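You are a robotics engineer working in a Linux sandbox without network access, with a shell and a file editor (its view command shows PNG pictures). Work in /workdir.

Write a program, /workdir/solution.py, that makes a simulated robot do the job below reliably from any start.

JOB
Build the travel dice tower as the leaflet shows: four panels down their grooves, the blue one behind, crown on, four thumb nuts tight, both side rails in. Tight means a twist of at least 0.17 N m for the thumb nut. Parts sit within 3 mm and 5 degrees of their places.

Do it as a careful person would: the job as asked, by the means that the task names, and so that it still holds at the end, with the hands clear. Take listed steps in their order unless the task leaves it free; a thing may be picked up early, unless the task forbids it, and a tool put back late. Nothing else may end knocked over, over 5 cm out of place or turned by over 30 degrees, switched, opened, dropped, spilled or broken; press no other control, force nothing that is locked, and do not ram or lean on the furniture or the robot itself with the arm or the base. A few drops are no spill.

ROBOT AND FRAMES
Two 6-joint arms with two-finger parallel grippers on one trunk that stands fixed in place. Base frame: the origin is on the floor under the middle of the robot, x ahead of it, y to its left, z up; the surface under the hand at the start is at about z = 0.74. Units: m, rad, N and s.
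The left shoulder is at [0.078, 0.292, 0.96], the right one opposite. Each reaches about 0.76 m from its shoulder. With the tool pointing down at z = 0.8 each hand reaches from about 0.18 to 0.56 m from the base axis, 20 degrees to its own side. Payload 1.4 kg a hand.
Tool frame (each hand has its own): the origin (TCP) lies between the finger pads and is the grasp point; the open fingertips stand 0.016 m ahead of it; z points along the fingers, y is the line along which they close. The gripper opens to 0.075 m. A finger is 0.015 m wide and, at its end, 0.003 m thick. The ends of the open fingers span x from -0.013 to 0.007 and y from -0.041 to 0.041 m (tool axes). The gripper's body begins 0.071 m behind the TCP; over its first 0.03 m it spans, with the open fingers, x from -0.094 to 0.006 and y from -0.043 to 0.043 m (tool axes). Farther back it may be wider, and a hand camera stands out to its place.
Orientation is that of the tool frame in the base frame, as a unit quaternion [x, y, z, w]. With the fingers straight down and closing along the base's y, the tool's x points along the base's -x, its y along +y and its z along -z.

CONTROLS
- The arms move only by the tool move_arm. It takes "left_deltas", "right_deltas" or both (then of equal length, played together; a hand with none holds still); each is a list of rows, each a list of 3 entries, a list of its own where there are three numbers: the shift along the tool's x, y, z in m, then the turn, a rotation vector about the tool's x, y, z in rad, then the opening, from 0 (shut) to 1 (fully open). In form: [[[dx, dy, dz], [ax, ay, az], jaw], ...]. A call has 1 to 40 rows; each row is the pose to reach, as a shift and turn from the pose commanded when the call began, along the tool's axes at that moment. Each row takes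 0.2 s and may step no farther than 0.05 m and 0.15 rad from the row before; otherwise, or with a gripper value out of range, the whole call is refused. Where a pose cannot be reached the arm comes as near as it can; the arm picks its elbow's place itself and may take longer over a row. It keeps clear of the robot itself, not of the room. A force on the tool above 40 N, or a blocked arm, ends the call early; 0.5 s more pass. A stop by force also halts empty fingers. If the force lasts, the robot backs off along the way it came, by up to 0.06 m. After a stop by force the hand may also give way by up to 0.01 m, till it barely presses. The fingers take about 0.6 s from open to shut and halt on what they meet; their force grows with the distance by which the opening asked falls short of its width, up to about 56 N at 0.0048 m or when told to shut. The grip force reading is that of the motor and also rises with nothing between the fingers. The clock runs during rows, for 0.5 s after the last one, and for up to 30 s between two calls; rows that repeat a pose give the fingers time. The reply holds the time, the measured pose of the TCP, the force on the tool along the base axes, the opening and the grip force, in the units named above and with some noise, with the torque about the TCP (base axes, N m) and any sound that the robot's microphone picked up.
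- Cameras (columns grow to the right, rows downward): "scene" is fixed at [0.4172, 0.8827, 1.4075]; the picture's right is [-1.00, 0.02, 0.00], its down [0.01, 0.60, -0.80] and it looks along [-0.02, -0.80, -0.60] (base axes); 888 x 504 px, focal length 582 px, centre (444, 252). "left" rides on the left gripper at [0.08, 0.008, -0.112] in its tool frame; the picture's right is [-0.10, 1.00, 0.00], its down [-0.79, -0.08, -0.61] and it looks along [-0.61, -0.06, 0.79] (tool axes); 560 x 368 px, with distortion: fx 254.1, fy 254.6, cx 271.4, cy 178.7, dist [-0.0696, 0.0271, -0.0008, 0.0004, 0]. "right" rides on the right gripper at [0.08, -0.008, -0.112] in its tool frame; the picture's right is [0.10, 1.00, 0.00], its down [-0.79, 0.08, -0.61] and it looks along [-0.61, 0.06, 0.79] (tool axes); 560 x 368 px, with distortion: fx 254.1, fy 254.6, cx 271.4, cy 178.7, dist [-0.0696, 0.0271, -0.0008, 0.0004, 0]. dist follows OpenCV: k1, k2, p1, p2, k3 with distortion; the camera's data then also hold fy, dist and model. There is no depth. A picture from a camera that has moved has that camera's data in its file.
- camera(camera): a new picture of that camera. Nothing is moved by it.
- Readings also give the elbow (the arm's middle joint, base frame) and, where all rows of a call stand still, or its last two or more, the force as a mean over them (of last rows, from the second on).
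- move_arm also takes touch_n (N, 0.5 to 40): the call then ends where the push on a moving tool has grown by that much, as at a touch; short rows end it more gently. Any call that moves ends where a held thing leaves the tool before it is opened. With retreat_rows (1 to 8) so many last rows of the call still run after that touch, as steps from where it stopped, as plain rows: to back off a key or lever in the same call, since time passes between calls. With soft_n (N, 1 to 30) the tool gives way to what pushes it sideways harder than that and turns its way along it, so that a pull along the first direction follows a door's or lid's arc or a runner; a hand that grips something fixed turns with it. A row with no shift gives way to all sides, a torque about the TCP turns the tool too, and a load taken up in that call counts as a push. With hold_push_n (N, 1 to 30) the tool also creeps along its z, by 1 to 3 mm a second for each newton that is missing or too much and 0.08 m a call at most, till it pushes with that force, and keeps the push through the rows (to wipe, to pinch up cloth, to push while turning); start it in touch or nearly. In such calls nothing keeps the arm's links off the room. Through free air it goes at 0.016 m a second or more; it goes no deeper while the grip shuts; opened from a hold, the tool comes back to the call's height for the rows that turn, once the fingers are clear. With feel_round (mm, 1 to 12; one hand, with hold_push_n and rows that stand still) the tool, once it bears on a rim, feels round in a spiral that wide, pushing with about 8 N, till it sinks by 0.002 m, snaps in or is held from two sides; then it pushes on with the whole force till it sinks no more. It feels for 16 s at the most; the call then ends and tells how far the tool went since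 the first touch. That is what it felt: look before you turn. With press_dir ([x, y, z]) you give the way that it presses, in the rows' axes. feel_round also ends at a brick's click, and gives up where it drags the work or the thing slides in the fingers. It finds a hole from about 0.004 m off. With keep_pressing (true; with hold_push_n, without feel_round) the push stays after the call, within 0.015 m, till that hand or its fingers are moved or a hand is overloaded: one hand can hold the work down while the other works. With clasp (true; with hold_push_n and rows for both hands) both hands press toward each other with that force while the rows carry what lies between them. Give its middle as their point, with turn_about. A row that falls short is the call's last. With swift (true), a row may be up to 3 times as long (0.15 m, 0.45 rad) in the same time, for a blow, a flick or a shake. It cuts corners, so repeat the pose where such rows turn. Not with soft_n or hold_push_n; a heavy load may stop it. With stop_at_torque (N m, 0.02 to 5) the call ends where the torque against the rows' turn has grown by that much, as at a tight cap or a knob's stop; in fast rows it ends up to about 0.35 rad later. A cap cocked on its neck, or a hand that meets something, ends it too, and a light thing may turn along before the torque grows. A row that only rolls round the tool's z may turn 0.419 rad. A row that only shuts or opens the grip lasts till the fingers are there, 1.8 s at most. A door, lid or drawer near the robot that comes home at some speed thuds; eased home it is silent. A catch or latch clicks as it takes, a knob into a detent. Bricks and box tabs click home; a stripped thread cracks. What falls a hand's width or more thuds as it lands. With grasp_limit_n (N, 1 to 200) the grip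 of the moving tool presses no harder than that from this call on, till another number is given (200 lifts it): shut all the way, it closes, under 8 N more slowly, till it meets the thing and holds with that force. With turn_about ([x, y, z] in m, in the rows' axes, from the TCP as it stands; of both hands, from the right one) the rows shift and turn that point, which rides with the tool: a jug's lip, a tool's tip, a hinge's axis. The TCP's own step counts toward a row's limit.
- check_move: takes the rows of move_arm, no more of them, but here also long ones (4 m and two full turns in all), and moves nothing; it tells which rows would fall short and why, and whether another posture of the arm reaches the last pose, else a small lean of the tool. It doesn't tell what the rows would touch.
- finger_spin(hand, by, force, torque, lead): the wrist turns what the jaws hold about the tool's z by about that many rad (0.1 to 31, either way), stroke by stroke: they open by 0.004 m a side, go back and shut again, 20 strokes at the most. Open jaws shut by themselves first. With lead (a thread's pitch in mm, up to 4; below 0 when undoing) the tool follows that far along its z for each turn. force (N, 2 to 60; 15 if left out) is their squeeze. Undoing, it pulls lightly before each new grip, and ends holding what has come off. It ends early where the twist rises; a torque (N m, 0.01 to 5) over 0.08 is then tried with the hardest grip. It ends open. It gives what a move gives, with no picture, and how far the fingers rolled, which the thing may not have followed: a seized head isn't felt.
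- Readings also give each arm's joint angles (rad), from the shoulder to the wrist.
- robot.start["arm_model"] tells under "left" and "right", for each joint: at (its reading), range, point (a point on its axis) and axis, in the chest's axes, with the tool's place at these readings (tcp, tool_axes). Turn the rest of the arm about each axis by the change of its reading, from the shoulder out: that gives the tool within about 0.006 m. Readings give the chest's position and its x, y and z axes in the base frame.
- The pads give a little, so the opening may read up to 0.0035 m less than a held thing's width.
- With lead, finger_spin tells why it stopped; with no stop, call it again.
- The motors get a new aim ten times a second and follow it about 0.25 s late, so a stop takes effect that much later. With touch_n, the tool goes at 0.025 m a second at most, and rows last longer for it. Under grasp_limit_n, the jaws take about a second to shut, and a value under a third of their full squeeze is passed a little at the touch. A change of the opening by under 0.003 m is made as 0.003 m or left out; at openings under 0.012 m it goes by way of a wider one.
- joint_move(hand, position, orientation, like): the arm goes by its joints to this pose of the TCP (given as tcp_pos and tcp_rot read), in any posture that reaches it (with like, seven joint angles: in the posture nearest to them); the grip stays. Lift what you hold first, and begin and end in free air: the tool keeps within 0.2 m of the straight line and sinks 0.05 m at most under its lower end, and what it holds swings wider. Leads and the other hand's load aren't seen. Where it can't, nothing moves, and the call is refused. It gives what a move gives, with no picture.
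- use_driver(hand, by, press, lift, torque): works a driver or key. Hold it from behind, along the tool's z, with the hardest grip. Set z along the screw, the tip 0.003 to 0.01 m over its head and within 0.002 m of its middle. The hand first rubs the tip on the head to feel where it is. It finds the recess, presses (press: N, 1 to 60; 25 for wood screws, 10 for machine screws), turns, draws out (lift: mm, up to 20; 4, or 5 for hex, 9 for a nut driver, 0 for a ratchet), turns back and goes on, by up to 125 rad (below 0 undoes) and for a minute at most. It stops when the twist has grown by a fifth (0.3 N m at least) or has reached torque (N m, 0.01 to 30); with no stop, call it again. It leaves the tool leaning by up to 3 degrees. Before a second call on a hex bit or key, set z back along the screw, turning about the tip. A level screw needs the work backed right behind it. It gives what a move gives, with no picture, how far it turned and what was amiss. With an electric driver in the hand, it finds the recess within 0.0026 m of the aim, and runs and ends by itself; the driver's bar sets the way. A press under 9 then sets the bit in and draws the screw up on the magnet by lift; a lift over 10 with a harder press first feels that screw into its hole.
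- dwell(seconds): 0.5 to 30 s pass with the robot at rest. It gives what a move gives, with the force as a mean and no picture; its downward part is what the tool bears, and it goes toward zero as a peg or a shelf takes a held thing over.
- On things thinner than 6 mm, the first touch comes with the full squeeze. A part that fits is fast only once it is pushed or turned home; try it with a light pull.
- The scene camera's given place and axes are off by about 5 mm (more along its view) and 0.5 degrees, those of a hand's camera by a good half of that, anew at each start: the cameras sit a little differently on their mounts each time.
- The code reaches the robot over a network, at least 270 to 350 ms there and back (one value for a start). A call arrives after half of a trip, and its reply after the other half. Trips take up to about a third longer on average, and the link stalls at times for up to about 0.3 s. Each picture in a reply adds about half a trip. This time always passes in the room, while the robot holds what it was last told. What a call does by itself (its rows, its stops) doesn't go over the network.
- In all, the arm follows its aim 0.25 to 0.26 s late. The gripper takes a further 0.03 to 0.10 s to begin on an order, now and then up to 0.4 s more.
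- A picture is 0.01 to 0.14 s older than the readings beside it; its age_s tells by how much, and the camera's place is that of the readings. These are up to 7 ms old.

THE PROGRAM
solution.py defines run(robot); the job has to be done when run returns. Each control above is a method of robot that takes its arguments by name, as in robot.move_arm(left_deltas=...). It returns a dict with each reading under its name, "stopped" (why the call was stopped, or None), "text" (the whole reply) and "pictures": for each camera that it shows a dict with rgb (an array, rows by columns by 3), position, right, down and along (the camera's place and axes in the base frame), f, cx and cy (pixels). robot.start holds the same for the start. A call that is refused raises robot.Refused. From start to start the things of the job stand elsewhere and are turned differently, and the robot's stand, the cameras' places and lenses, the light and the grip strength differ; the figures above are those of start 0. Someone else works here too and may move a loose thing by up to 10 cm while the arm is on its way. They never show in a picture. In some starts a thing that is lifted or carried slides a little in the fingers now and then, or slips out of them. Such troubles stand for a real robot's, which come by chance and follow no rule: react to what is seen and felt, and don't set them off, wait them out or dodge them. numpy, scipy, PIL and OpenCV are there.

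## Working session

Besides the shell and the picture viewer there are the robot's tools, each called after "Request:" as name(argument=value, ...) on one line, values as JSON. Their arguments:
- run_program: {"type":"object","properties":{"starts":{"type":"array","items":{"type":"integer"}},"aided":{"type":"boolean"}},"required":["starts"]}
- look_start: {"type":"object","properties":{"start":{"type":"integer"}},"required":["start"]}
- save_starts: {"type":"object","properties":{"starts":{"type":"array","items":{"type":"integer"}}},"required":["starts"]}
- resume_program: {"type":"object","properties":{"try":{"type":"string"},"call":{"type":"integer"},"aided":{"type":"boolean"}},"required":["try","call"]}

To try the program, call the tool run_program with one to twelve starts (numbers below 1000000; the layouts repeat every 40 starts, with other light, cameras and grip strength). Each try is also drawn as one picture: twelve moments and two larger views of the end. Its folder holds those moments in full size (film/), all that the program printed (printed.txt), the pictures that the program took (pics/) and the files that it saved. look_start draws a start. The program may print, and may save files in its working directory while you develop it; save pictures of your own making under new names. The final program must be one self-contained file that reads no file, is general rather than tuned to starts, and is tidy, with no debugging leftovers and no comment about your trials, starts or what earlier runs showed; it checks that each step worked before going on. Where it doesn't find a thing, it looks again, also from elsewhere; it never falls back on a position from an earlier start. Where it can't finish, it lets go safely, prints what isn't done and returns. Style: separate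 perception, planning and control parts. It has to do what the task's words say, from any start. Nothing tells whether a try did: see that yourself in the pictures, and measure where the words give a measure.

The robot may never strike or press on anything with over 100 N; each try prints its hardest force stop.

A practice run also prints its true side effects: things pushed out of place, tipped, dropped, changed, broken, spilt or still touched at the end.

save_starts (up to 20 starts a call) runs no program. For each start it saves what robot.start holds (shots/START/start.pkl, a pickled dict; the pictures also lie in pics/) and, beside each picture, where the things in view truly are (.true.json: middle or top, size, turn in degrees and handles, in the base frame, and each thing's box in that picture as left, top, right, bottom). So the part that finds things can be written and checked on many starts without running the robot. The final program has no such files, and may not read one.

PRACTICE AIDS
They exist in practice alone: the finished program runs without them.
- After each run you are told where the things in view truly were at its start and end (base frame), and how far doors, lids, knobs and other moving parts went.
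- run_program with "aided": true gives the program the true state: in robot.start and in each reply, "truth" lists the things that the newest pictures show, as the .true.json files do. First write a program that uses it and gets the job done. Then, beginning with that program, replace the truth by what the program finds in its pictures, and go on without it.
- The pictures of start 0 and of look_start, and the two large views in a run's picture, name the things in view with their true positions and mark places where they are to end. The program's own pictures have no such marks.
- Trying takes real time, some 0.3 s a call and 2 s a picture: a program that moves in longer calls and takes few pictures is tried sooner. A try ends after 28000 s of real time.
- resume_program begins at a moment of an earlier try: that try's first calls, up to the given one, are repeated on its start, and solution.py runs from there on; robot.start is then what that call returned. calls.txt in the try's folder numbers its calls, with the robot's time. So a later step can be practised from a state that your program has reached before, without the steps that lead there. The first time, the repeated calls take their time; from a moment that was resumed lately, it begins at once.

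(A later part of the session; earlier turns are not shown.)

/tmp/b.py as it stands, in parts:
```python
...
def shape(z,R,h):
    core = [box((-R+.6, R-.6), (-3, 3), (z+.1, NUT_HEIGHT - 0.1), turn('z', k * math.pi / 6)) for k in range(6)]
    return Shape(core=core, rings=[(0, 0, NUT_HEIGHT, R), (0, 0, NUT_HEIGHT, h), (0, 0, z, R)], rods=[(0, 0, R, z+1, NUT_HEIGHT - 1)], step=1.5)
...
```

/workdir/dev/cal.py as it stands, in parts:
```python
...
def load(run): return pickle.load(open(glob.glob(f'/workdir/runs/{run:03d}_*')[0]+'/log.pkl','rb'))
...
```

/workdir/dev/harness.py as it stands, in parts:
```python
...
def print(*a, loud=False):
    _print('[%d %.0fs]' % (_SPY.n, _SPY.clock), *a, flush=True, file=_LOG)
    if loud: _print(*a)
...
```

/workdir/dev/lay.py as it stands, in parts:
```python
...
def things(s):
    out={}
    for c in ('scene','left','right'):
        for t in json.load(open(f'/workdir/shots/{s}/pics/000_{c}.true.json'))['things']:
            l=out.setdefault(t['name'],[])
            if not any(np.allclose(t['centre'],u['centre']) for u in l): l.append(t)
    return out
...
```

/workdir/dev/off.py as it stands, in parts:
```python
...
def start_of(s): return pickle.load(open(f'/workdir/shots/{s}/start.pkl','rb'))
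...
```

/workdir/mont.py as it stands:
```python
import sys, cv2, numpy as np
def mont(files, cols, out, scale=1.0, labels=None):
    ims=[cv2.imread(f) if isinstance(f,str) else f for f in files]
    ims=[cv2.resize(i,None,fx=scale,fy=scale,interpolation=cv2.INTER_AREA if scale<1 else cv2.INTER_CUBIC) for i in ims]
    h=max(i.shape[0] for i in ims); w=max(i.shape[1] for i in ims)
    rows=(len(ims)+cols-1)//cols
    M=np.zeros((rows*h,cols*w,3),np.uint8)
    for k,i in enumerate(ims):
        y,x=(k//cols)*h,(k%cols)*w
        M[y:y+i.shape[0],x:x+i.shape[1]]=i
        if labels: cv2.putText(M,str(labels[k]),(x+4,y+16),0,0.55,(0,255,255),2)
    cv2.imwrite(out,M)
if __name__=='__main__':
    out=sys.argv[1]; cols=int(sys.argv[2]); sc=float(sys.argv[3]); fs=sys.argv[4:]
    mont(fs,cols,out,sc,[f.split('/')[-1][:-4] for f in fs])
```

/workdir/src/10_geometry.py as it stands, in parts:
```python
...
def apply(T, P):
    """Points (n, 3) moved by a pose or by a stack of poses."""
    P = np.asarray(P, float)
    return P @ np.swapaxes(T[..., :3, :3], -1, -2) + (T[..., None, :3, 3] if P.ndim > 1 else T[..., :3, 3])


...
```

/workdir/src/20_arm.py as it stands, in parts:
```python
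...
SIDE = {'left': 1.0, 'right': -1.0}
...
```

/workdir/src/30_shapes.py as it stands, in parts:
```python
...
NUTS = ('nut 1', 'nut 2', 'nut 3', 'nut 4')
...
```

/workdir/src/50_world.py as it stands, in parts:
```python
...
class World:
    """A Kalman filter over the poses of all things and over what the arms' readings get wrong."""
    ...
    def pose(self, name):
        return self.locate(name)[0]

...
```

```bash
cd /workdir; cat dev/off.py dev/lg.py dev/tk.py dev/wat.py; cat dev/harness.py
```

```text
# offline helpers: exec this file
import glob as _g, sys, pickle, time, os
for _f in sorted(_g.glob('/workdir/src/*.py')): exec(compile(open(_f).read(),_f,'exec'))
sys.path[:0]=['/workdir','/workdir/dev']
from mont import mont
np.set_printoptions(precision=3,suppress=True,linewidth=190)
def draw(view, items, sc=2, crop=None, gamma=0.7):
    im=(255*np.clip(view.rgb[:,:,::-1]*1.1,0,1)**gamma).astype(np.uint8)
    im[(cv2.dilate(view.free,np.ones((3,3),np.uint8))-view.free)>0]=(255,200,0)
    im=cv2.resize(im,None,fx=sc,fy=sc,interpolation=cv2.INTER_CUBIC)
    for uv,col in items:
        for u,v in (uv+0.5)*sc-0.5:
            if abs(u)<9999 and abs(v)<9999: cv2.circle(im,(int(round(u*16)),int(round(v*16))),11,col,-1,cv2.LINE_AA,4)
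    if crop: im=im[crop[1]*sc:crop[3]*sc,crop[0]*sc:crop[2]*sc]
    return np.ascontiguousarray(im[::-1,::-1])
def marks(w,view,name,C=None,shape=None):
    f=w.fitter(view,name,shape); P,D,uv,n,sh=f.outline(w.expect(view.hand,name)[0] if C is None else C)
    if not len(P): return []
    off,wt=view.nearest_edges(uv,n,2); g=(abs(off)<0.7)&(wt>0)
    return [(uv[g],(0,255,0)),(uv[~g],(0,0,255))]
def overlay(w,view,names=None,**kw): return draw(view,[m for n in (names or w.known()) for m in marks(w,view,n)],**kw)
def start_of(s): return pickle.load(open(f'/workdir/shots/{s}/start.pkl','rb'))
def snap(run,n):
    """World and view as they were at picture call n of a run dir (glob)."""
    d=_g.glob('/workdir/runs/'+run)[0]; S=pickle.load(open(d+'/p%04d.pkl'%n,'rb')); w=World(start_of(0))
    w.charted=True; w.x,w.P,w.q,w.opening,w.mount,w.table_edge=S['x'],S['P'],S['q'],S['opening'],S['mount'],S['edge']
    for k,(p,T) in S['things'].items(): w.things[k].parent,w.things[k].T=p,T
    pic=dict(S['e']['pic'],rgb=cv2.imread(d+'/p%04d.png'%n)[:,:,::-1])
    return w,w.view(S['e']['kw']['camera'],pic)
def at_call(run,pic,n):
    """World of picture call `pic` with the arms as read after call n."""
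    w,v=snap(run,pic); d=_g.glob('/workdir/runs/'+run)[0]
    e=[e for e in pickle.load(open(d+'/calls.pkl','rb')) if e['n']==n][0]['r']
    for h in SIDE: w.q[h]=np.delete(e[h+'_joint angles'],2); w.opening[h]=e[h+'_grip_width']
    return w
def nearest(w,hand,but=()):
    B=hand_balls(w.opening[hand]); P,r=arm_balls(w.chain(hand,w.q[hand]),B); lab=['arm%d'%i for i in range(9)]+[str((b*1e3).round().astype(int)) for b in B]
    for n in w.known():
        if w.root(n)!=hand and n not in but:
            g=w.things[n].shape.distance(apply(inv(w.pose(n)),P))-r
            if g.min()<0.02: print('  ',n,'%.1f'%(g.min()*1e3),lab[g.argmin()])
    g=surroundings(w).distance(P)-r; print('   fixed %.1f'%(g.min()*1e3),lab[g.argmin()])
# lg.py RUNGLOB from to [all]: compact log with the truth of loose/odd nuts
import sys,re,glob,pickle
r=glob.glob('/workdir/runs/'+sys.argv[1])[0]; L={e['n']:e for e in pickle.load(open(r+'/calls.pkl','rb'))}
for l in open(r+'/log.txt'):
    m=re.match(r'\[(\d+) \d+s\] *(.*)',l)
    if not m or not int(sys.argv[2])<=int(m[1])<=int(sys.argv[3]): continue
    t=m[2]
    if 'all' not in sys.argv and re.match(r'see . (crown|frame|tray|stand)|#.*stops so far[^,]*, the hardest at \d+ N.\]$',t): continue
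    if 'noscan' in sys.argv and t.startswith('scan'): continue
    t=re.sub(r' \d\.\ds$','',t); t=re.sub(r'(\d\.\d\d)\d+',r'\1',t); t=re.sub(r' +',' ',t)
    if t.startswith(('postures','gripped nut')) or ': ' in t:
        t+='  TRUE '+' '.join('%s/%d'%(x['centre'],x['tilt']) for k in (int(m[1]),) for x in L[k]['r'].get('truth') or [] if 'nut' in x['name'] and (x['tilt']>5))
    print(m[1],t[:190])
# tk.py RUNGLOB NAME [from to]: changes of one thing's truth (exact name start), at most 25 lines
import sys,glob,pickle,numpy as np
r=glob.glob('/workdir/runs/'+sys.argv[1])[0]; a,b=(map(int,sys.argv[3:5]) if len(sys.argv)>4 else (0,9999)); out=[]; last=None
for e in pickle.load(open(r+'/calls.pkl','rb')):
    if not a<=e['n']<=b: continue
    xs=[x for x in e['r'].get('truth') or [] if x['name'].startswith(sys.argv[2])]
    if not xs: continue
    s=' | '.join('%s t%s y%s'%(x['centre'],x.get('tilt'),x.get('turn',x.get('yaw'))) for x in xs)
    if s!=last: out.append('%d %s'%(e['n'],s)); last=s
print('\n'.join(out if len(out)<=30 else out[:20]+['...']+out[-10:]))
# wat.py RUNGLOB..: watches after the first 'good' one: doubt and what was seen; big jumps of held parts; frame seen after release
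import sys,re,glob,collections,numpy as np
D=collections.defaultdict(list); jumps=[]; unseen=[]; after=collections.Counter()
for r in sorted(sum([glob.glob('/workdir/runs/'+g) for g in sys.argv[1:]],[])):
    cur=None; sees=[]; good=False; held=False
    for l in open(r+'/log.txt'):
        m=re.match(r'\[(\d+) \d+s\] *(.*)',l)
        if not m: continue
        n,t=int(m[1]),m[2]
        if t.startswith('=====') or t.startswith('fit the'):
            mm=re.search(r'fit the (\w+( \d)?)',t); cur=mm and mm[1]; good=False; held=False
        if t.startswith('gripped'): held=True
        s=re.match(r'see (.) (\w+(?: \d)?) (True|False|None)(.*)',t)
        if s:
            sees.append((n,s[1],s[2],s[3]))
            mv=re.search(r'moved ([\d.]+) ([\d.]+)',s[4])
            if held and s[2]==cur and mv and (float(mv[1])>6 or s[4].count('(')>1 and s[3]=='True'): jumps.append((r[-7:],n,s[1],cur,s[4][:75]))
        if t.startswith('watch') and cur:
            d=float(t.split()[-1]); S=[x for x in sees if x[0]>=n-1]
            ok=any(x[2] in('frame','crown') and x[3]=='True' for x in S) and any(x[2]==cur and x[3]=='True' for x in S)
            if good:
                D[cur.split()[0]].append(d)
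                if not ok or d>1.7: unseen.append((r[-7:],n,cur,d,ok))
            good=good or d<1.05 and ok
        if t.startswith('steer'): last=n; held=False
        if t.startswith('seated') and cur:
            S=[x for x in sees if x[0]>last][:6]
            after[cur.split()[0],sum(x[2]=='frame' and x[3]=='True' for x in S)>0]+=1
for k,v in D.items(): print(k,len(v),np.round(np.percentile(v,[50,90,100]),2))
print(*unseen,sep='\n'); print(*jumps,sep='\n'); print(after)


# ---- dev harness
import pickle as _pk, time as _tm, os as _os, traceback as _tb, copy as _cp
np.set_printoptions(precision=4, suppress=True, linewidth=170)
class _Spy:
    def __init__(s, robot, n=0):
        s.seen = {}
        s._r, s.n, s.start, s.Refused, s.clock, s.log, s.b, s.truth = robot, n, robot.start, robot.Refused, 0, [], None, robot.start.get('truth')
    def __getattr__(s, k):
        f = getattr(s._r, k)
        def g(**kw):
            r = f(**kw); s.n += 1; s.clock = r.get('clock', s.clock); s.truth = r.get('truth') or s.truth
            e = dict(n=s.n, f=k, kw=kw, r={a: b for a, b in r.items() if a not in ('pictures', 'text')}, aim=dict(s.b.arms.aim) if s.b else None)
            if k not in ('camera','move_arm') or r.get('stopped') or set(r) - _KEYS: print('#', s.n, k, [l for l in r.get('text','').split('\n') if not l.startswith(('left_','right_','chest','head','clock','left joints','right joints'))])
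            if k == 'camera' and s.b:
                w = s.b.world
                e['pic'] = {a: b for a, b in r['pictures'][kw['camera']].items() if a != 'rgb'}
                cv2.imwrite('p%04d.png' % s.n, np.ascontiguousarray(r['pictures'][kw['camera']]['rgb'][:, :, ::-1]))
                _pk.dump(dict(e=e, x=w.x, P=w.P, q=w.q, opening=w.opening, mount=w.mount, edge=w.table_edge, things={n: (t.parent, t.T) for n, t in w.things.items()}), open('p%04d.pkl' % s.n, 'wb'))
            s.log.append(e)
            if r.get('truth'):
                for x in r['truth']:
                    if x['name'] in ('tower frame', 'panel stand', 'fittings tray', 'square crown') or x['name'].endswith('panel'):
                        o = s.seen.get(x['name']); c = np.r_[x['centre'], x['yaw'] / 1000, x.get('tilt', 0) / 1000]
                        if o is not None and abs(c - o).max() > 0.0025 and (x['name'] in ('tower frame', 'panel stand', 'fittings tray')): print('  TRUE MOVE', x['name'], o, '->', c)
                        if o is None or abs(c - o).max() > 0.0025: s.seen[x['name']] = c
            return r
        return g
_SPY = None
_KEYS = {'stopped', 'clock', 'text', 'pictures', 'truth', 'taken', 'head pan, tilt', 'chest position', 'chest axes'} | {h + k for h in SIDE for k in ('_tcp_pos', '_tcp_rot', '_force', '_mean force', '_ft_torque', '_grip_width', '_grip_force', '_joint angles', '_elbow', " joints allow a turn about the tool's z of")}
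_print = print
_LOG = open('log.txt', 'w')
def print(*a, loud=False):
    _print('[%d %.0fs]' % (_SPY.n, _SPY.clock), *a, flush=True, file=_LOG)
    if loud: _print(*a)
_rec = World.recognise
def _rec2(w, view, name, wider=()):
    T0 = w.pose(name); w._seen = []; t = _tm.process_time()
    r = _rec(w, view, name, wider)
    d = apart(T0, w.pose(name))
    if r is not None: print('  see', view.hand[0], name, r, ' '.join(w._seen), 'moved %.1f %.1f' % (d[0] * 1e3, math.degrees(d[1])), '%.1fs' % (_tm.process_time() - t))
    return r
World.recognise = _rec2
_sig = World.sight
def _sig2(w, view, name, *a, **k):
    s = _sig(w, view, name, *a, **k)
    if hasattr(w, '_seen'): w._seen.append('-' if s is None else '(%.2f n%d c%.1f s%.0f)' % (s.merit(), s.size, s.colour, w.surprise(view.hand, name, s)))
    return s
World.sight = _sig2
_scan = World.scan
def _scan2(w, view, name, *a, **k):
    F = _scan(w, view, name, *a, **k); print('  scan', name, ' '.join('%.2f' % f.merit() for f in F)); return F
World.scan = _scan2
def _save(b, label):
    r, b.arms.robot = b.arms.robot, None; lt = b.world.latest
    b.world.latest = {h: _cp.copy(v) for h, v in lt.items()}
    for v in b.world.latest.values(): v.cache = {}
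    _pk.dump((_SPY.n, {k: v for k, v in vars(b).items() if k not in ('world', 'arms')}, {k: v for k, v in vars(b.arms).items() if k != 'world'},
              {k: v for k, v in vars(b.world).items() if k not in ('things', 'fingers', 'latest')}, {h: vars(v) for h, v in b.world.latest.items()},
              {n: (t.parent, t.T, t.last_seen, t.taken_from) for n, t in b.world.things.items()}), open('ck_%s.pkl' % label.replace(' ', '_'), 'wb'))
    b.arms.robot, b.world.latest = r, lt
def _load(path):
    n, vb, va, vw, lt, th = _pk.load(open(path, 'rb'))
    b = Builder.__new__(Builder); vars(b).update(vb)
    w = b.world = World(_pk.load(open('/workdir/shots/0/start.pkl', 'rb'))); vars(w).update(vw)
    for h, v in lt.items(): w.latest[h] = View.__new__(View); vars(w.latest[h]).update(v); vars(w.latest[h]).setdefault('glare', np.zeros((368, 560), np.float32))
    for k, v in th.items(): t = w.things[k]; t.parent, t.T, t.last_seen, t.taken_from = (v + (None, None))[:4]
    w.charted = vw.get('charted', True)
    b.arms = Arms.__new__(Arms); vars(b.arms).update(va); b.arms.world = w
    return n, b
def run(robot):
    global _SPY
    _SPY = _Spy(robot)
    if RESUME:
        _SPY.n, b = _load(RESUME[0]); b.arms.robot = _SPY
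    else: b = Builder(_SPY)
    _SPY.b = b
    steps = b.steps() + [('clear the hands', None, b.clear_hands)]; names = [t[0] for t in steps]
    try:
        for title, subject, step in steps[names.index(RESUME[1]) if RESUME else 0:]:
            print('=====', title); _save(b, title)
            if title == STOP_AT: break
            if hasattr(b, 'insist'):
                if not b.insist(title, subject, step): print('NOT DONE', title, loud=True); b.insist(*steps[-1]); break
            else: step()
        else: print('ALL DONE', loud=True); _save(b, 'end')
    except Exception as e: print(_tb.format_exc()); _print(title, repr(e))
    finally: _pk.dump(_SPY.log, open('calls.pkl', 'wb'))
```

```bash
cd /workdir; cat > dev/endt.py <<'E'
import sys, glob, pickle, numpy as np
for g in sys.argv[1:]:
  for run in sorted(glob.glob('runs/'+g)):
    calls = pickle.load(open(run+'/calls.pkl','rb'))
    last = {}
    for i, c in enumerate(calls):
        t = None
        for x in (c if isinstance(c,(list,tuple)) else [c]):
            if isinstance(x, dict) and x.get('truth'): t = x['truth']
        if isinstance(c, dict) and c.get('truth'): t = c['truth']
        if t:
            for th in t:
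                last[th['name']] = (i, th)
    print(run, len(calls))
    for k,(i,th) in last.items():
        if 'nut' in k or 'rail' in k: print('  ', k, i, {a:b for a,b in th.items() if a in('middle','top','turn','center')})
E
python - <<'E'
import pickle
c = pickle.load(open('/workdir/runs/033_start188/calls.pkl','rb'))
print(type(c), len(c), type(c[-1]))
x=c[-1]
print([type(a) for a in x] if isinstance(x,(list,tuple)) else list(x.keys()))
E
```

```text
<class 'list'> 668 <class 'dict'>
['n', 'f', 'kw', 'r', 'aim']
```

```bash
cd /workdir; cat > dev/endt.py <<'E'
# endt.py RUNGLOB..: the last truth of each thing in an aided run
import sys, glob, pickle, numpy as np
for g in sys.argv[1:]:
  for run in sorted(glob.glob('runs/'+g)):
    calls = pickle.load(open(run+'/calls.pkl','rb'))
    out=[]
    for e in calls[::-1]:
        t = e['r'].get('truth') or []
        nuts=[x for x in t if 'nut' in x['name']]
        if len(nuts)==4:
            out=(e['n'],[x['centre'] for x in nuts]); break
    print(run[-12:], len(calls), out)
E
python dev/endt.py '033*'; grep -n "did not go in" -B28 runs/033_start167/log.txt | cut -c1-170 | grep -v "see . \(crown\|frame\)" | tail -32
```

```text
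033_start160 675 (675, [[0.374, 0.132, 0.912], [0.344, 0.217, 0.912], [0.259, 0.187, 0.912], [0.289, 0.102, 0.912]])
033_start162 633 (633, [[0.396, 0.036, 0.912], [0.307, -0.054, 0.912], [0.397, -0.054, 0.912], [0.306, 0.036, 0.912]])
033_start167 652 (652, [[0.247, 0.162, 0.912], [0.337, 0.162, 0.912], [0.337, 0.072, 0.912], [0.247, 0.072, 0.912]])
033_start168 640 (640, [[0.267, 0.003, 0.912], [0.357, 0.093, 0.912], [0.267, 0.093, 0.912], [0.357, 0.003, 0.912]])
033_start172 629 (629, [[0.265, 0.075, 0.912], [0.264, -0.015, 0.912], [0.355, 0.075, 0.912], [0.354, -0.015, 0.912]])
033_start176 614 (603, [[0.328, 0.098, 0.912], [0.238, 0.008, 0.912], [0.238, 0.098, 0.912], [0.328, 0.008, 0.912]])
033_start181 636 (636, [[0.359, 0.139, 0.912], [0.269, 0.141, 0.912], [0.267, 0.051, 0.912], [0.357, 0.049, 0.912]])
033_start188 668 (657, [[0.244, -0.002, 0.912], [0.334, -0.002, 0.912], [0.244, 0.088, 0.912], [0.334, 0.088, 0.912]])
033_start189 1048 (1048, [[0.26, 0.156, 0.912], [0.26, 0.066, 0.912], [0.35, 0.156, 0.912], [0.35, 0.066, 0.912]])
033_start190 357 (357, [[0.478, -0.222, 0.753], [0.483, -0.277, 0.753], [0.424, -0.215, 0.753], [0.426, -0.283, 0.753]])
033_start195 684 (684, [[0.332, -0.057, 0.912], [0.348, 0.032, 0.912], [0.421, -0.073, 0.912], [0.437, 0.015, 0.912]])
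033_start198 706 (706, [[0.251, 0.098, 0.912], [0.253, 0.008, 0.912], [0.341, 0.1, 0.912], [0.343, 0.01, 0.912]])
526-[569 1293s]   see r tray True (0.82 n415 c1.0 s2) moved 0.0 0.0 0.2s
527-[569 1293s]   see r rail 1 True (0.72 n153 c1.0 s5) moved 0.6 0.1 0.0s
528-[574 1302s] gripped rail 1 0.0092 [ 0.0005 -0.0004  0.0006  0.0008 -0.0016  0.0026]
529-[576 1304s]   see r rail 1 True (0.63 n82 c0.5 s6) moved 1.5 1.2 0.2s
531-[580 1317s]   see r rail 1 True (0.72 n82 c1.0 s3) moved 0.2 0.3 0.0s
534-[581 1317s]   see l rail 1 True (0.67 n59 c1.0 s1) moved 0.3 0.0 0.0s
535-[581 1317s] watch [46.0633 -1.365  32.9251  0.0786 -0.0038 -0.0021] doubt 0.57
537-[583 1321s]   see r rail 1 True (0.84 n66 c1.0 s2) moved 0.2 0.1 0.0s
540-[584 1321s]   see l rail 1 True (0.78 n39 c1.0 s3) moved 0.2 0.1 0.0s
541-[584 1321s] watch [42.8766  0.8351  7.6595  0.0841 -0.0032 -0.0031] doubt 0.55
542-[587 1330s] steer [46.   -0.   -5.8   0.08] -> [45.8935 -0.3238 -5.1021  0.0843 -0.0045 -0.0013] [-0.8, -0.5, 1.2]
543-[588 1332s] steer [53.75  0.   -3.5   0.08] -> [47.4646  0.8466 -3.2511  0.0972 -0.0078 -0.0007] [-0.5, 1.9, 0.1]
544-[589 1335s] steer [ 48   0 -10] -> [45.5902 -0.7248 -5.3091  0.017  -0.0085  0.0052] [-1.1, -2.8, 3.1]
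545-[590 1337s] steer [46.    0.   -1.    0.08] -> [46.7139  0.7028 -2.7471  0.0745 -0.0069 -0.0017] [2.0, 2.3, -2.2]
546-[591 1340s] steer [46.   -0.   -5.8   0.08] -> [46.651   0.2091 -5.133   0.0822 -0.0078  0.0024] [-1.0, -0.9, 2.5]
547-[592 1342s] steer [54.5   0.   -3.5   0.08] -> [47.3865  0.5267 -2.3019  0.0999 -0.0128 -0.002 ] [0.2, 1.4, -0.6]
548-[593 1346s] steer [ 48   0 -10] -> [45.8214 -0.1392 -4.9576  0.0172 -0.0077  0.0056] [1.7, -0.5, 4.9]
549-[594 1347s] steer [46.    0.   -1.    0.08] -> [46.3039 -0.125  -2.0184  0.0743 -0.0067 -0.0046] [0.4, 1.4, -2.2]
550-[595 1350s] steer [46.   -0.   -5.8   0.08] -> [46.0169 -0.2779 -5.2286  0.0775 -0.0025 -0.0034] [-1.8, -1.4, 2.0]
551-[596 1352s] steer [55.25  0.   -3.5   0.08] -> [47.2512  0.9768 -2.7771  0.1025 -0.0137  0.0007] [0.2, 2.1, -0.9]
552-[597 1356s] steer [ 48   0 -10] -> [45.6059 -0.5448 -5.0194  0.014  -0.0127  0.0072] [0.3, -2.1, 3.9]
553-[598 1357s] steer [46.    0.   -1.    0.08] -> [46.924   0.7255 -2.8353  0.0756 -0.0099 -0.0039] [0.9, 1.4, -1.3]
554:[599 1359s] fit the rail 1: the rail 1 did not go in
```

```bash
cd /workdir; sed -n 554,600p runs/033_start167/log.txt | cut -c1-170 | grep -v "see . \(crown\|frame\|tray\)" | head -30; for r in runs/033_start*; do awk '/fit the rail/{f=1} f&&/steer \[ *48\.? +0\.? +-10/{print}' $r/log.txt | sed 's/.*->//' | cut -c1-62| tr '\n' ' '; echo; done
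```

```text
[599 1359s] fit the rail 1: the rail 1 did not go in
[604 1367s]   see r rail 1 True (0.59 n82 c1.0 s1) moved 0.1 0.0 0.0s
[605 1367s]   see l rail 1 True (0.66 n38 c1.0 s3) moved 0.1 0.1 0.0s
[605 1367s] watch [46.68   -2.0991 26.5462  0.0708 -0.0016  0.0043] doubt 0.54
[607 1371s]   see r rail 1 True (0.77 n75 c1.0 s1) moved 0.1 0.0 0.0s
[608 1371s]   see l rail 1 True (0.72 n26 c1.0 s0) moved 0.0 0.0 0.0s
[608 1371s] watch [42.2223  0.5511 12.7462  0.0915  0.0027 -0.0028] doubt 0.51
[612 1382s] steer [46.   -0.   -5.8   0.08] -> [45.8298 -1.0702 -5.268   0.0836 -0.0003  0.0046] [-0.7, -1.8, 0.3]
[613 1384s] steer [53.75  0.   -3.5   0.08] -> [46.6688  0.2019 -3.7191  0.0965 -0.0053  0.0017] [0.3, 1.9, -0.6]
[614 1388s] steer [ 48   0 -10] -> [45.0843 -1.1291 -5.2368  0.0128 -0.0049  0.0121] [-0.7, -4.0, 5.6]
[616 1388s]   see r rail 1 True (0.59 n39 c1.0 s1) moved 0.0 0.0 0.0s
[616 1388s] entered [True, True] [[-45.8852   0.7086   0.7482]
 [ 50.1013   1.3728   2.2165]]
[619 1393s]   see l rail 1 True (0.64 n38 c1.0 s1) moved 1.5 0.3 0.2s
[620 1393s]   see r rail 1 True (0.92 n109 c1.0 s2) moved 0.6 0.4 0.1s
[620 1393s] seated [ 0.001   0.0001  0.0003 -0.0031 -0.0007  3.1392] 0.37171577262264804 0.0009796933473740143
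[620 1393s] ===== fit the rail 2
[622 1400s]   see r rail 2 True (0.84 n157 c1.0 s1) moved 0.2 0.0 0.1s
[627 1410s] gripped rail 2 0.0088 [ 0.0006  0.0008  0.0007 -0.0026  0.0029  0.    ]
[629 1412s]   see r rail 2 True (0.80 n91 c0.9 s16) moved 2.2 2.5 0.2s
[632 1420s]   see r rail 2 True (0.86 n91 c1.0 s3) moved 0.3 0.3 0.0s
[633 1420s]   see l rail 2 True (0.69 n53 c1.0 s9) moved 0.6 0.3 0.0s
[633 1420s] watch [45.5212 -0.6806 32.0163  0.0739  0.0044  0.0014] doubt 0.55
[635 1424s]   see r rail 2 True (0.83 n82 c1.0 s1) moved 0.1 0.1 0.0s
[636 1424s]   see l rail 2 True (0.62 n50 c1.0 s4) moved 0.3 0.1 0.0s
[636 1424s] watch [44.0369  0.594   9.5829  0.082   0.0025  0.0008] doubt 0.46
 [44.6217  0.9386 -6.88    0.0173 -0.0083  0.0061] [0.1, -1.0,  [46.0055 -0.8997 -6.7146  0.0092 -0.003   0.0046] [-1.0, -0.7 
 [46.8262  1.1723 -6.319   0.011   0.0009  0.0003] [0.2, -0.7,  [46.7046  0.8965 -6.5011  0.005  -0.0062 -0.0048] [-1.4, -0.6 
 [45.5902 -0.7248 -5.3091  0.017  -0.0085  0.0052] [-1.1, -2.8  [45.8214 -0.1392 -4.9576  0.0172 -0.0077  0.0056] [1.7, -0.5,  [45.6059 -0.5448 -5.0194  0.014  -0.0127  0.0072] [0.3, -2.1,  [45.0843 -1.1291 -5.2368  0.0128 -0.0049  0.0121] [-0.7, -4.0  [45.2358 -0.0444 -7.4695  0.0165 -0.013   0.0104] [-0.1, -0.5 
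 [46.7319 -0.1116 -6.8118  0.0058 -0.0117 -0.0029] [-0.8, -1.1  [46.8987 -0.0323 -7.0204  0.0044 -0.0019  0.0008] [-1.4, -1.0 
 [45.7591 -0.2597 -7.7574  0.013  -0.0076  0.0024] [-1.1, -1.6  [45.716   0.1574 -7.4662  0.0095  0.0006  0.0008] [-0.5, -0.5 
 [44.3039  0.6141 -7.7452  0.0164 -0.0014 -0.0004] [-0.5, -0.8  [46.9719  0.0384 -6.4754  0.0076  0.0031  0.0024] [-1.2, -1.7 
 [46.4979 -0.3362 -6.7866  0.0019 -0.0039  0.0018] [-1.1, -1.9  [46.778  -0.0613 -6.2318  0.001   0.0027  0.0045] [-0.2, -1.5 
 [46.1073 -1.0812 -3.9506  0.0121  0.0002  0.008 ] [-2.1, -5.4  [46.096  -0.9436 -4.8346  0.0127 -0.0024  0.0052] [-1.4, -4.2  [46.3893 -1.3944 -5.3071  0.0099 -0.0051  0.0107] [-0.6, -4.3  [47.9267 -1.1979 -7.2511  0.0038 -0.0032  0.0062] [0.2, -0.6, 
 [44.6039 -0.1642 -7.2458  0.009  -0.0025 -0.0042] [-0.3, -0.4  [46.5966 -0.0353 -6.4198  0.0079 -0.0023  0.0038] [0.4, -1.1, 

 [47.1383  0.0945 -6.3514  0.0003 -0.0003  0.002 ] [-1.6, -1.9  [47.4467 -0.0584 -6.7632  0.0063 -0.0028  0.0037] [-1.1, -0.3 
 [46.072   0.4985 -7.4364  0.0126  0.0006 -0.0006] [0.0, 0.1,   [46.4568 -0.3834 -7.3318  0.0081 -0.0081 -0.0029] [-1.1, -1.8 
```

```bash
cd /workdir; cat src/60_planning.py | sed -n 1,330p
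```

```text
# ======================================================================
# Planning
# ======================================================================

ROBOT_BODY = [box((-300, 175), (-420, 420), (815, 872)), box((-300, 80), (-130, 130), (0, 1700)),
              box((0, 120), (240, 360), (870, 1010)), box((0, 120), (-240, -360), (870, 1010))]
SPARE_REACH, ARM_TO_ARM = 10 * MM, 35 * MM


def surroundings(world):
    """The table, the robot's body, and the room behind and beside the kit that the hands stay out of."""
    boxes = ROBOT_BODY + [box((-1000, 2000), (-2000, 2000), (0, TABLE / MM)), box((-1000, 2000), (-650, -2000), (0, 2000))]
    if 'tray' in world.known():
        tray = pose(None, world.pose('tray')[:3, 3])
        behind = max([0.15] + [world.pose(name)[0, 3] - tray[0, 3] + 0.04 for name in world.known()
                               if name in NUTS and world.things[name].parent is None])
        boxes += [box((0, 300), (-250, 300), (0, 330), tray @ shift(behind) @ turn('y', 0.35)),
                  box((-1000, 1000), (-380, -2000), (0, 1000), tray)]
    if 'stand' in world.known():
        boxes.append(box((110, 400), (130, 450), (0, 150), pose(None, world.pose('stand')[:3, 3])))
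    if not world.charted:
        boxes.append(box((200, 700), (-600, 600), (0, 925)))
    return Solid(boxes)


def load_balls(shape, T, spacing=9 * MM):
    """Small balls along the edges of a shape that has the pose T."""
    _, keep = np.unique(np.rint(shape.points / spacing), axis=0, return_index=True)
    return np.column_stack([apply(T, shape.points[keep]), np.full(len(keep), 1 * MM)])


class Room:
    """What one hand and its load have to keep clear of.

    `partner` holds joint readings that the other arm will pass; False leaves that arm out.
    """

    FAR = 0.06

    def __init__(self, world, hand, but=(), opening=None, partner=()):
        self.world, self.hand, self.fixed = world, hand, surroundings(world)
        self.things = [(inv(world.pose(name)), world.things[name].shape) for name in world.known()
                       if world.root(name) != hand and name not in but]
        self.balls = hand_balls(world.opening[hand] if opening is None else opening)
        for name in world.known():
            if world.root(name) == hand and name not in but:
                self.balls = np.vstack([self.balls, load_balls(world.things[name].shape, world.relative(name, hand))])
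        self.partner, other = None, OTHER[hand]
        if partner is not False:
            P, radii = arm_balls(world.chain(other, np.array([world.q[other], *partner])), hand_balls(world.opening[other]))
            self.partner = P.reshape(-1, 3), np.tile(radii, len(P))

    def ball_gaps(self, P, radii):
        gap = np.minimum(self.fixed.distance(P) - radii, self.FAR)
        radii = np.broadcast_to(radii, gap.shape)
        for into, shape in self.things:
            local = apply(into, P)
            near = np.linalg.norm(np.maximum(np.abs(local - shape.middle) - shape.extent, 0), axis=-1) - radii < gap
            if near.any():
                gap[near] = np.minimum(gap[near], shape.distance(local[near]) - radii[near])
        return gap

    def gaps(self, q):
        """The least free space round the arm, for a stack of joint readings."""
        P, radii = arm_balls(self.world.chain(self.hand, q), self.balls)
        gap = self.ball_gaps(P, radii).min(1)
        if self.partner is not None:
            Q, others = self.partner
            square = (P * P).sum(2)[..., None] + (Q * Q).sum(1) - 2 * P @ Q.T
            gap = np.minimum(gap, (np.sqrt(np.maximum(square, 0)) - radii[:, None] - others).min((1, 2)) - ARM_TO_ARM)
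        return gap


def joint_line(a, b, step=0.04):
    return np.linspace(a, b, int(np.abs((b - a) * [1.3, 1.3, 1, 0.8, 0.8, 0.5]).max() / step) + 2)


def find_path(room, start, goal, rng, margin=20 * MM):
    """Joint readings along a free way from start to goal, or None. It may be tight only near its ends."""
    ends = np.array([start, goal])
    end_gaps, end_slack = room.gaps(ends), min(slack_of(ends).min(), SPARE_REACH / 2)

    def free(q):
        away = np.linalg.norm(q[:, None] - ends, axis=2)
        need = np.minimum(margin, (np.minimum(end_gaps, margin) - 1.5 * MM + 0.04 * away).min(1))
        return (room.gaps(q) >= need) & (slack_of(q) >= end_slack - 1e-4)

    raised = solve_joints(room.hand, shift(0, 0, span(0.03, 0.15, 5))[:, None] @ links(room.hand, ends)[6])[0].reshape(-1, 6)
    nodes, checked = np.vstack([ends, raised[free(raised)]]), {}
    for count in (0, 30, 100, 300, 600):
        if count:
            along = rng.choice([0, 1, 0.5], count) * 0.8 + 0.2 * rng.random(count)
            q = start + along[:, None] * (goal - start)
            q += rng.standard_normal((count, 6)) * rng.choice([0.12, 0.3, 0.6], (count, 1))
            q[:, 1] -= 0.3 * rng.random(count)
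            nodes = np.vstack([nodes, q[free(q)]])
        cost = np.linalg.norm(nodes[:, None] - nodes, axis=2)
        cost = cost + 0.15 * cost ** 2 + 0.1
        for _ in range(40 + count // 2):
            way = shortest_way(cost, [edge for edge, ok in checked.items() if not ok])
            if way is None:
                break
            for edge in zip(way, way[1:]):
                if edge not in checked:
                    checked[edge] = checked[edge[::-1]] = free(joint_line(*nodes[list(edge)])).all()
                if not checked[edge]:
                    break
            else:
                return nodes[way]
    return None


def shortest_way(cost, blocked):
    """The cheapest way from node 0 to node 1."""
    cost = cost.copy()
    for edge in blocked:
        cost[edge] = 0
    before = dijkstra(cost, indices=0, return_predecessors=True)[1]
    way = [1]
    while way[-1] > 0:
        way.append(int(before[way[-1]]))
    return way[::-1] if way[-1] == 0 else None


def view_candidates(world, hand, room, middle, distances, count=1500):
    """Free joint readings at which a hand's camera faces a point; the present ones among them."""
    rng, found = world.rng, [world.q[hand][None]]
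    toward = middle - shoulder(hand)[:3, 3]
    for attempt in range(10):
        yaw = math.atan2(toward[1], toward[0]) + rng.uniform(-1.7, 1.7, count)
        T = hand_down(yaw, rng.uniform(-0.6, 1.3, count)) @ turn('x', rng.uniform(-0.7, 0.7, count))
        ray = np.column_stack([rng.uniform(-0.35, 0.35, count), rng.uniform(-0.45, -0.2, count), np.ones(count)])
        aimed = apply(world.camera_in_tool(hand), ray * rng.uniform(*distances, (count, 1)) * (1 + 0.012 * attempt ** 2))
        T[:, :3, 3] = middle - (T[:, :3, :3] @ aimed[..., None])[..., 0]
        q, slack = world.joints_for(hand, T)
        q = np.vstack([found.pop(), q[slack > SPARE_REACH][:250]])
        found.append(q[room.gaps(q) > 22 * MM] if len(q) else q)
        if len(found[0]) >= 70:
            break
    return found[0][:110]


def choose_view(world, hand, groups, distances, unlike=(), partner=(), steep=1.0):
    """Joint readings from which a hand's camera sees each group of points well, the best first.

    `unlike` holds earlier places of a camera, which the new one should differ from.
    """
    view, middle = world.latest[hand], np.mean([P.mean(0) for P in groups], 0)
    q = view_candidates(world, hand, Room(world, hand, opening=OPENING, partner=partner), middle, distances)
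    q, screens, scores = q[(q != world.q[hand]).any(1) | (not unlike)], world.screens(hand), []
    for camera, joints in zip(world.chain(hand, q)[6] @ world.camera_in_tool(hand), q):
        eye, motion = camera[:3, 3], np.linalg.norm(joints - world.q[hand])
        score = -0.08 * motion - 0.15 * (motion > 0)
        for P in groups:
            seen = view.shows(apply(inv(camera), P))
            seen[seen] = ~screens.hides(eye, P[seen])
            score += 1.5 * math.log(seen.mean() + 0.01) / len(groups)
        distance = np.linalg.norm(eye - middle)
        way = (eye - middle) / distance
        score += steep * math.log(max(way[2], 0.05)) - 0.8 * math.log(max(distance, distances[0]))
        for earlier in unlike:
            score -= ramp(way @ (earlier - middle) / np.linalg.norm(earlier - middle), 0.75, 1.0)
        scores.append(score)
    return q[np.argsort(scores)[::-1][:4]]


def marks_of(world, name, near=None, reach=0.07, count=50):
    """Some points on a thing's edges, in the room; with `near`, those round that point."""
    P = apply(world.pose(name), world.things[name].shape.points)
    if near is not None:
        away = np.linalg.norm(P - near, axis=1)
        P = P[away <= max(reach, np.sort(away)[min(count, len(P) - 1)])]
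    return P[world.rng.permutation(len(P))[:count]]


def disc(centre, radius, height):
    P = lattice(span(-1, 1, 7), span(-1, 1, 7), [0])
    return P[np.linalg.norm(P, axis=1) < 1.1] * radius + (centre[0], centre[1], height)


def places_to_search(world):
    """Points where the missing fittings may lie, and how likely each is. Each new try searches wider."""
    spots = [apply(world.pose('tray'), lattice(span(-120, 120, 7), span(-88, 88, 6), [0]) * MM)]
    likely, radius = [np.ones(len(spots[0]))], 0.1 + 8 * world.whim
    for name in FITTINGS:
        last = world.things[name].last_seen
        if name not in world.known() and last is not None:
            spots.append(disc(last[:2, 3], radius, TABLE))
            likely.append(1.5 - np.linalg.norm(spots[-1][:, :2] - last[:2, 3], axis=1) / radius)
    spots, likely = np.vstack(spots), np.concatenate(likely)
    spots[:, 2] = world.ground(NUTS[0], spots) + 14 * MM
    return spots, likely * (spots[:, 0] > (world.table_edge or 0) - 0.03)


# ---------------------------------------------------------------------- grips

def kind_of(name):
    return 'panel' if name in PANELS else name.split()[0]


def store_of(name):
    return 'stand' if name in PANELS else 'tray'


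def fitter_of(name):
    """The hand on the side of a part's store."""
    return 'left' if name in PANELS else 'right'


WIDTH = {'panel': 5 * MM, 'crown': 28 * MM, 'nut': 23 * MM, 'rail': 10 * MM, 'frame': 20 * MM}
RELEASE = 9 * MM
MARGIN = {'panel': 22 * MM, 'crown': 20 * MM, 'nut': 18 * MM, 'rail': 20 * MM, 'frame': 22 * MM}


def width_of(name, grip):
    """How far apart the pads stand on a thing; a rail may also be held crosswise."""
    return RAIL_HEIGHT * MM if name in RAILS and abs(grip[2, 1]) > 0.7 else WIDTH[kind_of(name)]


def over_tips(pitch):
    """How far the TCP lies above the fingertips' lowest corner."""
    return (16 * np.cos(pitch) + np.maximum(10 * np.sin(pitch), -5 * np.sin(pitch))) * MM


def grips_for(name):
    """Tool poses in a part's own axes, and what each costs against the plainest one."""
    kind, halves, quarters = kind_of(name), [0, math.pi], np.arange(4) * math.pi / 2
    if kind == 'panel':
        x, deeper, yaw, pitch = lattice(span(-28, 28, 9) * MM, [0] + [12 * MM, 24 * MM] * (name != 'red'), halves, np.arange(-0.9, 1.25, 0.1)).T
        G = shift(x, 0, PANEL_HEIGHT[name] * MM - 21 * MM - deeper + over_tips(pitch)) @ hand_down(yaw, pitch)
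        x = np.abs(x) + 4 * deeper
    elif kind == 'crown':
        bar, x, yaw, pitch = lattice(quarters, [0.0], halves, np.arange(-0.3, 0.65, 0.1)).T
        G = turn('z', bar) @ shift(x, POST * MM, 2 * MM + over_tips(pitch)) @ hand_down(yaw, pitch)
    elif kind == 'rail':
        x, yaw, pitch = lattice(span(-30, 30, 7) * MM, halves, np.arange(-0.7, 0.85, 0.1)).T
        G = shift(x, 0, 11 * MM + over_tips(pitch)) @ hand_down(yaw, pitch)
    elif kind == 'nut':
        yaw, pitch = lattice(np.arange(12) * math.pi / 6, np.arange(-0.6, 0.9, 0.1)).T
        G, x = nut_grip(yaw, pitch), 0.1 * (pitch - 0.2)
    else:
        stud, yaw, pitch = lattice(range(4), quarters, np.arange(-0.75, 1.25, 0.15)).T
        u, v = np.array(STUDS)[stud.astype(int)].T * MM
        G = shift(u, v, (POST_TOP - 22) * MM) @ hand_down(yaw, pitch)
        x = 4 * np.abs(u + 0.0095) + 0.02 * (np.abs(np.cos(yaw)) < 0.5)
    return G, 0.008 * np.abs(pitch) + 0.15 * np.abs(x)


class Entry:
    """A way for a part into its seat. Its poses are told by the corner of its foot that leads.

    That corner lies `reach` mm from the middle toward `side`, `across` mm toward `out` and `height` mm
    over the mouth. The other corner is raised by `tilt` and swung toward `out` by `yaw`.
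    """

    def __init__(self, name, seat, side=1, out=1):
        self.name, self.seat, self.side, self.out = name, seat, side, out
        self.half, mouth = {'panel': (PANEL_HALF, POST_TOP), 'rail': (RAIL_HALF, BASE_TOP)}.get(kind_of(name), (0, STUD_TOP))
        self.depth = mouth - seat[2, 3] / MM

    def pose(self, reach, across, height, tilt=0.0, yaw=0.0, roll=0.0):
        """The part's pose in the frame."""
        return (self.seat @ shift(self.side * reach * MM, self.out * across * MM, (self.depth + height) * MM)
                @ turn('z', -self.side * self.out * yaw) @ turn('y', self.side * tilt) @ turn('x', -self.out * roll)
                @ shift(-self.side * self.half * MM))

    def values(self, T):
        """What `pose` takes to give this pose."""
        T = inv(self.seat) @ T
        x, y, z = apply(T, (self.side * self.half * MM, 0, 0)) / MM
        return np.array([self.side * x, self.out * y, z - self.depth, -self.side * math.asin(T[2, 0]),
                         -self.side * self.out * yaw_of(T), -self.out * math.atan2(T[2, 1], T[2, 2])])

    def hover(self):
        """Where the part is measured before it goes in."""
        return self.pose(*{'panel': BESIDE_GROOVE, 'rail': OVER_SLOT}.get(kind_of(self.name), OVER_STUD))

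    def passes(self):
        """The poses that take most reach and room."""
        more = {'panel': [OVER_GROOVE, (44, 0, 0, 0.1)], 'rail': [(50, 0, -4, 0.08)],
                'nut': [(0, 0, 0, 0, FIRST_TURN / 2), (0, 0, 0, 0, FIRST_TURN)]}.get(kind_of(self.name), [])
        return [self.seat, self.hover()] + [self.pose(*values) for values in more]


BESIDE_GROOVE, OVER_GROOVE = (30, 22, 9, 0.1, 0.16), (31, -2, 9, 0.1, 0.16)
OVER_SLOT, OVER_STUD, FIRST_TURN, STROKE_STEP = (46, 0, 32, 0.08), (0, 0, 12), 1.2, 0.14


def ends_of(name):
    """The points of a part's foot that tell whether it is down."""
    return np.outer((-1, 1), (RAIL_HALF * MM * (name in RAILS), 0, 0))


def ways_in(name, seat):
    if name == 'crown' or name in NUTS:
        count = 4 if name == 'crown' else 12
        return [Entry(name, seat @ turn('z', 2 * math.pi * k / count)) for k in range(count)]
    return [Entry(name, seat @ turn('z', (out < 0) * math.pi), side, out)
            for side in (-1, 1) for out in ((1,) if name in PANEL_RAMP else (1, -1))]


def built_before(world, name):
    """The tower, in the frame's axes, as it stands when a part's turn comes."""
    boxes = list(world.things['frame'].shape.boxes)
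    for earlier in itertools.takewhile(lambda n: n != name, SEAT):
        boxes += world.things[earlier].shape.placed(SEAT[earlier])
    return Solid(boxes)


def finger_room(world, name, tools):
    """The free space round the fingers as they let go of a part, for tool poses in the frame."""
    balls = hand_balls(WIDTH[kind_of(name)] + RELEASE)
    balls = balls[balls[:, 2] < 0] if name in ('crown',) + NUTS else balls
    return (built_before(world, name).distance(apply(tools, balls[:, :3])) - balls[:, 3]).min(1)


def shortfall(world, way, grip):
    """How far (mm) over its seat a part has to be let go, for the fingers to have room."""
    lifts = np.arange(0, 100, 2)
    return lifts[np.argmax(finger_room(world, way.name, shift(0, 0, lifts * MM) @ way.seat @ grip) > 2.5 * MM)]


def rate_pickups(world, hand, name, T, width=None):
    """For each tool pose, how well a part can be taken or left there (m of reach and room to spare)."""
    q, slack = world.joints_for(hand, np.array([T, shift(0, 0, 0.045) @ T]))
    slack = slack.min(0)
    width, margin, near = width or WIDTH[kind_of(name)], MARGIN[kind_of(name)], slack > 0
    if near.any():
```

```bash
cd /workdir; grep -n "=====\|: " runs/033_start190/log.txt | cut -c1-140 | head -40; python dev/lg.py 033_start190 195 262 noscan | head -90
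```

```text
1:[0 0s] ===== learn the cameras
2:[0 0s] ===== find the kit
64:[54 175s] find the kit: not found: rail 2
114:[94 318s] find the kit: not found: rail 2
166:[134 453s] find the kit: not found: rail 2
186:[151 509s] ===== set the frame
203:[169 551s] ===== fit the yellow
233:[198 618s] ===== fit the red
264:[230 687s] ===== fit the blue
284:[249 736s] fit the blue: the blue cannot be seen well enough over the frame
301:[262 761s] fit the blue: the blue is not seen well enough over its seat
318:[273 780s] fit the blue: the blue cannot be seen well enough over the frame
353:[313 898s] fit the blue: the blue did not go in
370:[326 928s] fit the blue: the blue cannot be seen well enough over the frame
376:[339 972s] fit the blue: the blue is not where it was
399:[355 1017s] fit the blue: the fallen blue cannot be taken up
197 see l yellow True (0.77 n140 c1.0 s12) moved 0.8 0.4
198 see r yellow True (0.68 n56 c1.0 s2) moved 0.6 0.1
198 seated [-0.00 -0.00 -0.00 -0.00 -0.00 -0.00] -0.25 0.00
198 ===== fit the red
200 see l red True (0.78 n238 c1.0 s12) moved 1.4 1.2
206 gripped red 0.00 [ 0.00 0.00 0.00 -0.00 0.00 0.00]
208 see l red True (0.64 n231 c0.6 s1) moved 0.7 0.4
211 see l red True (0.71 n231 c0.9 s5) moved 0.4 0.1
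212 see r red True (0.75 n308 c0.8 s8) moved 1.5 0.9
212 watch [29.49 22.62 8.43 0.11 0.15 0.00] doubt 0.41
214 see l red True (0.75 n229 c0.9 s5) moved 0.2 0.1
215 see r red True (0.72 n310 c0.8 s6) moved 0.3 0.1
215 watch [32.88 -2.32 7.33 0.10 0.16 -0.00] doubt 0.33
219 steer [38.5 -2. -4. 0.1 0.16] -> [34.39 -1.54 -4.35 0.10 0.15 0.00] [0.8, -0.3, 0.1]
220 steer [43.5 0. -4. 0.1 0.08] -> [38.92 -0.03 -3.37 0.11 0.09 0.00] [0.8, -0.1, -0.9]
221 steer [ 40. 0. -16. 0. 0.] -> [ 38.56 0.41 -15.79 0.01 0.00 -0.00] [-2.3, 0.2, -2.4]
222 steer [ 39.5 0. -70.79] -> [ 38.15 -0.25 -70.42 0.01 -0.00 -0.00] [0.0, 0.5, 0.9]
223 steer [ 39.5 0. -125.42] -> [ 37.70 -0.19 -124.96 0.01 -0.00 -0.00] [0.0, 1.1, 0.7]
224 steer [ 39.5 0. -139.5] -> [ 37.34 0.32 -134.95 0.01 -0.00 -0.00] [1.0, -0.5, 5.5]
226 see l red True (0.58 n77 c0.6 s1) moved 0.0 0.0
226 entered [True, True] [[-36.57 -0.12 -0.60]
229 see l red True (0.74 n151 c0.8 s8) moved 1.3 0.4
230 see r red True (0.78 n136 c1.0 s8) moved 1.4 0.1
230 seated [ 0.00 0. 0. 0.00 -0.00 0.00] 0.04 0.00
230 ===== fit the blue
232 see l blue True (0.81 n140 c1.0 s3) moved 0.3 0.5
237 gripped blue 0.00 [-0.00 0. 0.00 -0.00 0.00 -0.00]
239 see l blue True (0.89 n135 c1.0 s96) moved 5.2 3.9
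242 see l blue True (0.91 n138 c1.0 s2) moved 3.6 1.8
243 see r blue True (0.72 n153 c1.0 s51) moved 4.0 2.8
243 watch [31.17 19.37 10.82 0.09 0.19 0.01] doubt 2.18
245 see l blue True (0.88 n121 c1.0 s28) moved 0.8 0.8
246 see r blue True (0.78 n148 c1.0 s142) moved 5.0 1.7
246 watch [32.86 23.82 10.16 0.07 0.20 -0.00] doubt 6.27
248 see l blue True (0.48 n133 c1.0 s9) (0.84 n137 c1.0 s107) moved 4.7 2.9
249 see r blue True (0.73 n166 c1.0 s42) moved 3.7 1.9
249 watch [30.27 19.94 11.41 0.09 0.20 0.01] doubt 2.51
249 fit the blue: the blue cannot be seen well enough over the frame  TRUE 
255 see l blue True (0.85 n125 c1.0 s31) moved 1.8 0.9
256 see r blue True (0.75 n155 c0.9 s29) moved 0.9 1.1
256 watch [29.36 22.47 7.65 0.08 0.13 -0.00] doubt 0.93
258 see l blue True (0.78 n124 c1.0 s4) moved 0.1 0.1
259 see r blue True (0.37 n70 c0.6 s11) (0.62 n73 c1.0 s223) moved 4.9 3.0
259 watch [30.36 -2.91 7.62 0.10 0.19 -0.02] doubt 7.09
260 see l blue True (0.75 n112 c0.8 s32) moved 5.8 3.3
261 see r blue True (0.53 n47 c1.0 s4) moved 0.7 0.3
261 watch [35.13 -4.62 8.92 0.05 0.21 -0.01] doubt 5.90
262 fit the blue: the blue is not seen well enough over its seat  TRUE 
```

```bash
cd /workdir; cat > dev/t35.py <<'E'
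exec(open('/workdir/dev/off.py').read())
import glob
w0=World(start_of(0))
rows=[]
for d in sorted(glob.glob('/workdir/runs/03[13]_*')+glob.glob('/workdir/runs/028_*')):
    calls={e['n']:e for e in pickle.load(open(d+'/calls.pkl','rb'))}
    for f in sorted(glob.glob(d+'/p0*.pkl')):
        S=pickle.load(open(f,'rb')); n=int(f[-8:-4])
        held=[k for k,(p,T) in S['things'].items() if p in SIDE and k in NUTS]
        if not held: continue
        w=w0; w.x,w.P,w.q,w.opening,w.mount=S['x'],S['P'],S['q'],S['opening'],S['mount']
        for k,(p,T) in S['things'].items(): w.things[k].parent,w.things[k].T=p,T
        T=w.pose(held[0]); c=apply(T,w.things[held[0]].shape.middle)
        tr=[x for x in calls[n]['r'].get('truth') or [] if 'nut' in x['name'] and np.linalg.norm(np.array(x['centre'])-c)<0.03]
        if not tr: continue
        est=math.degrees(math.acos(np.clip(T[2,2],-1,1)))
        rows.append((d[-12:],n,held[0],round(est,1),tr[0].get('tilt',0)))
E=np.array([abs(r[3]-r[4]) for r in rows]); print(len(E),np.percentile(E,[50,90,99]))
last=None
for r in rows:
    if abs(r[3]-r[4])>5 and (r[0],r[2])!=last: print(r); last=(r[0],r[2])
E
python dev/t35.py
```

```text
788 [ 0.8  2.3 14.7]
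('/031_start61', 456, 'nut 3', 13.7, 19)
('033_start189', 283, 'nut 2', 15.8, 2)
```

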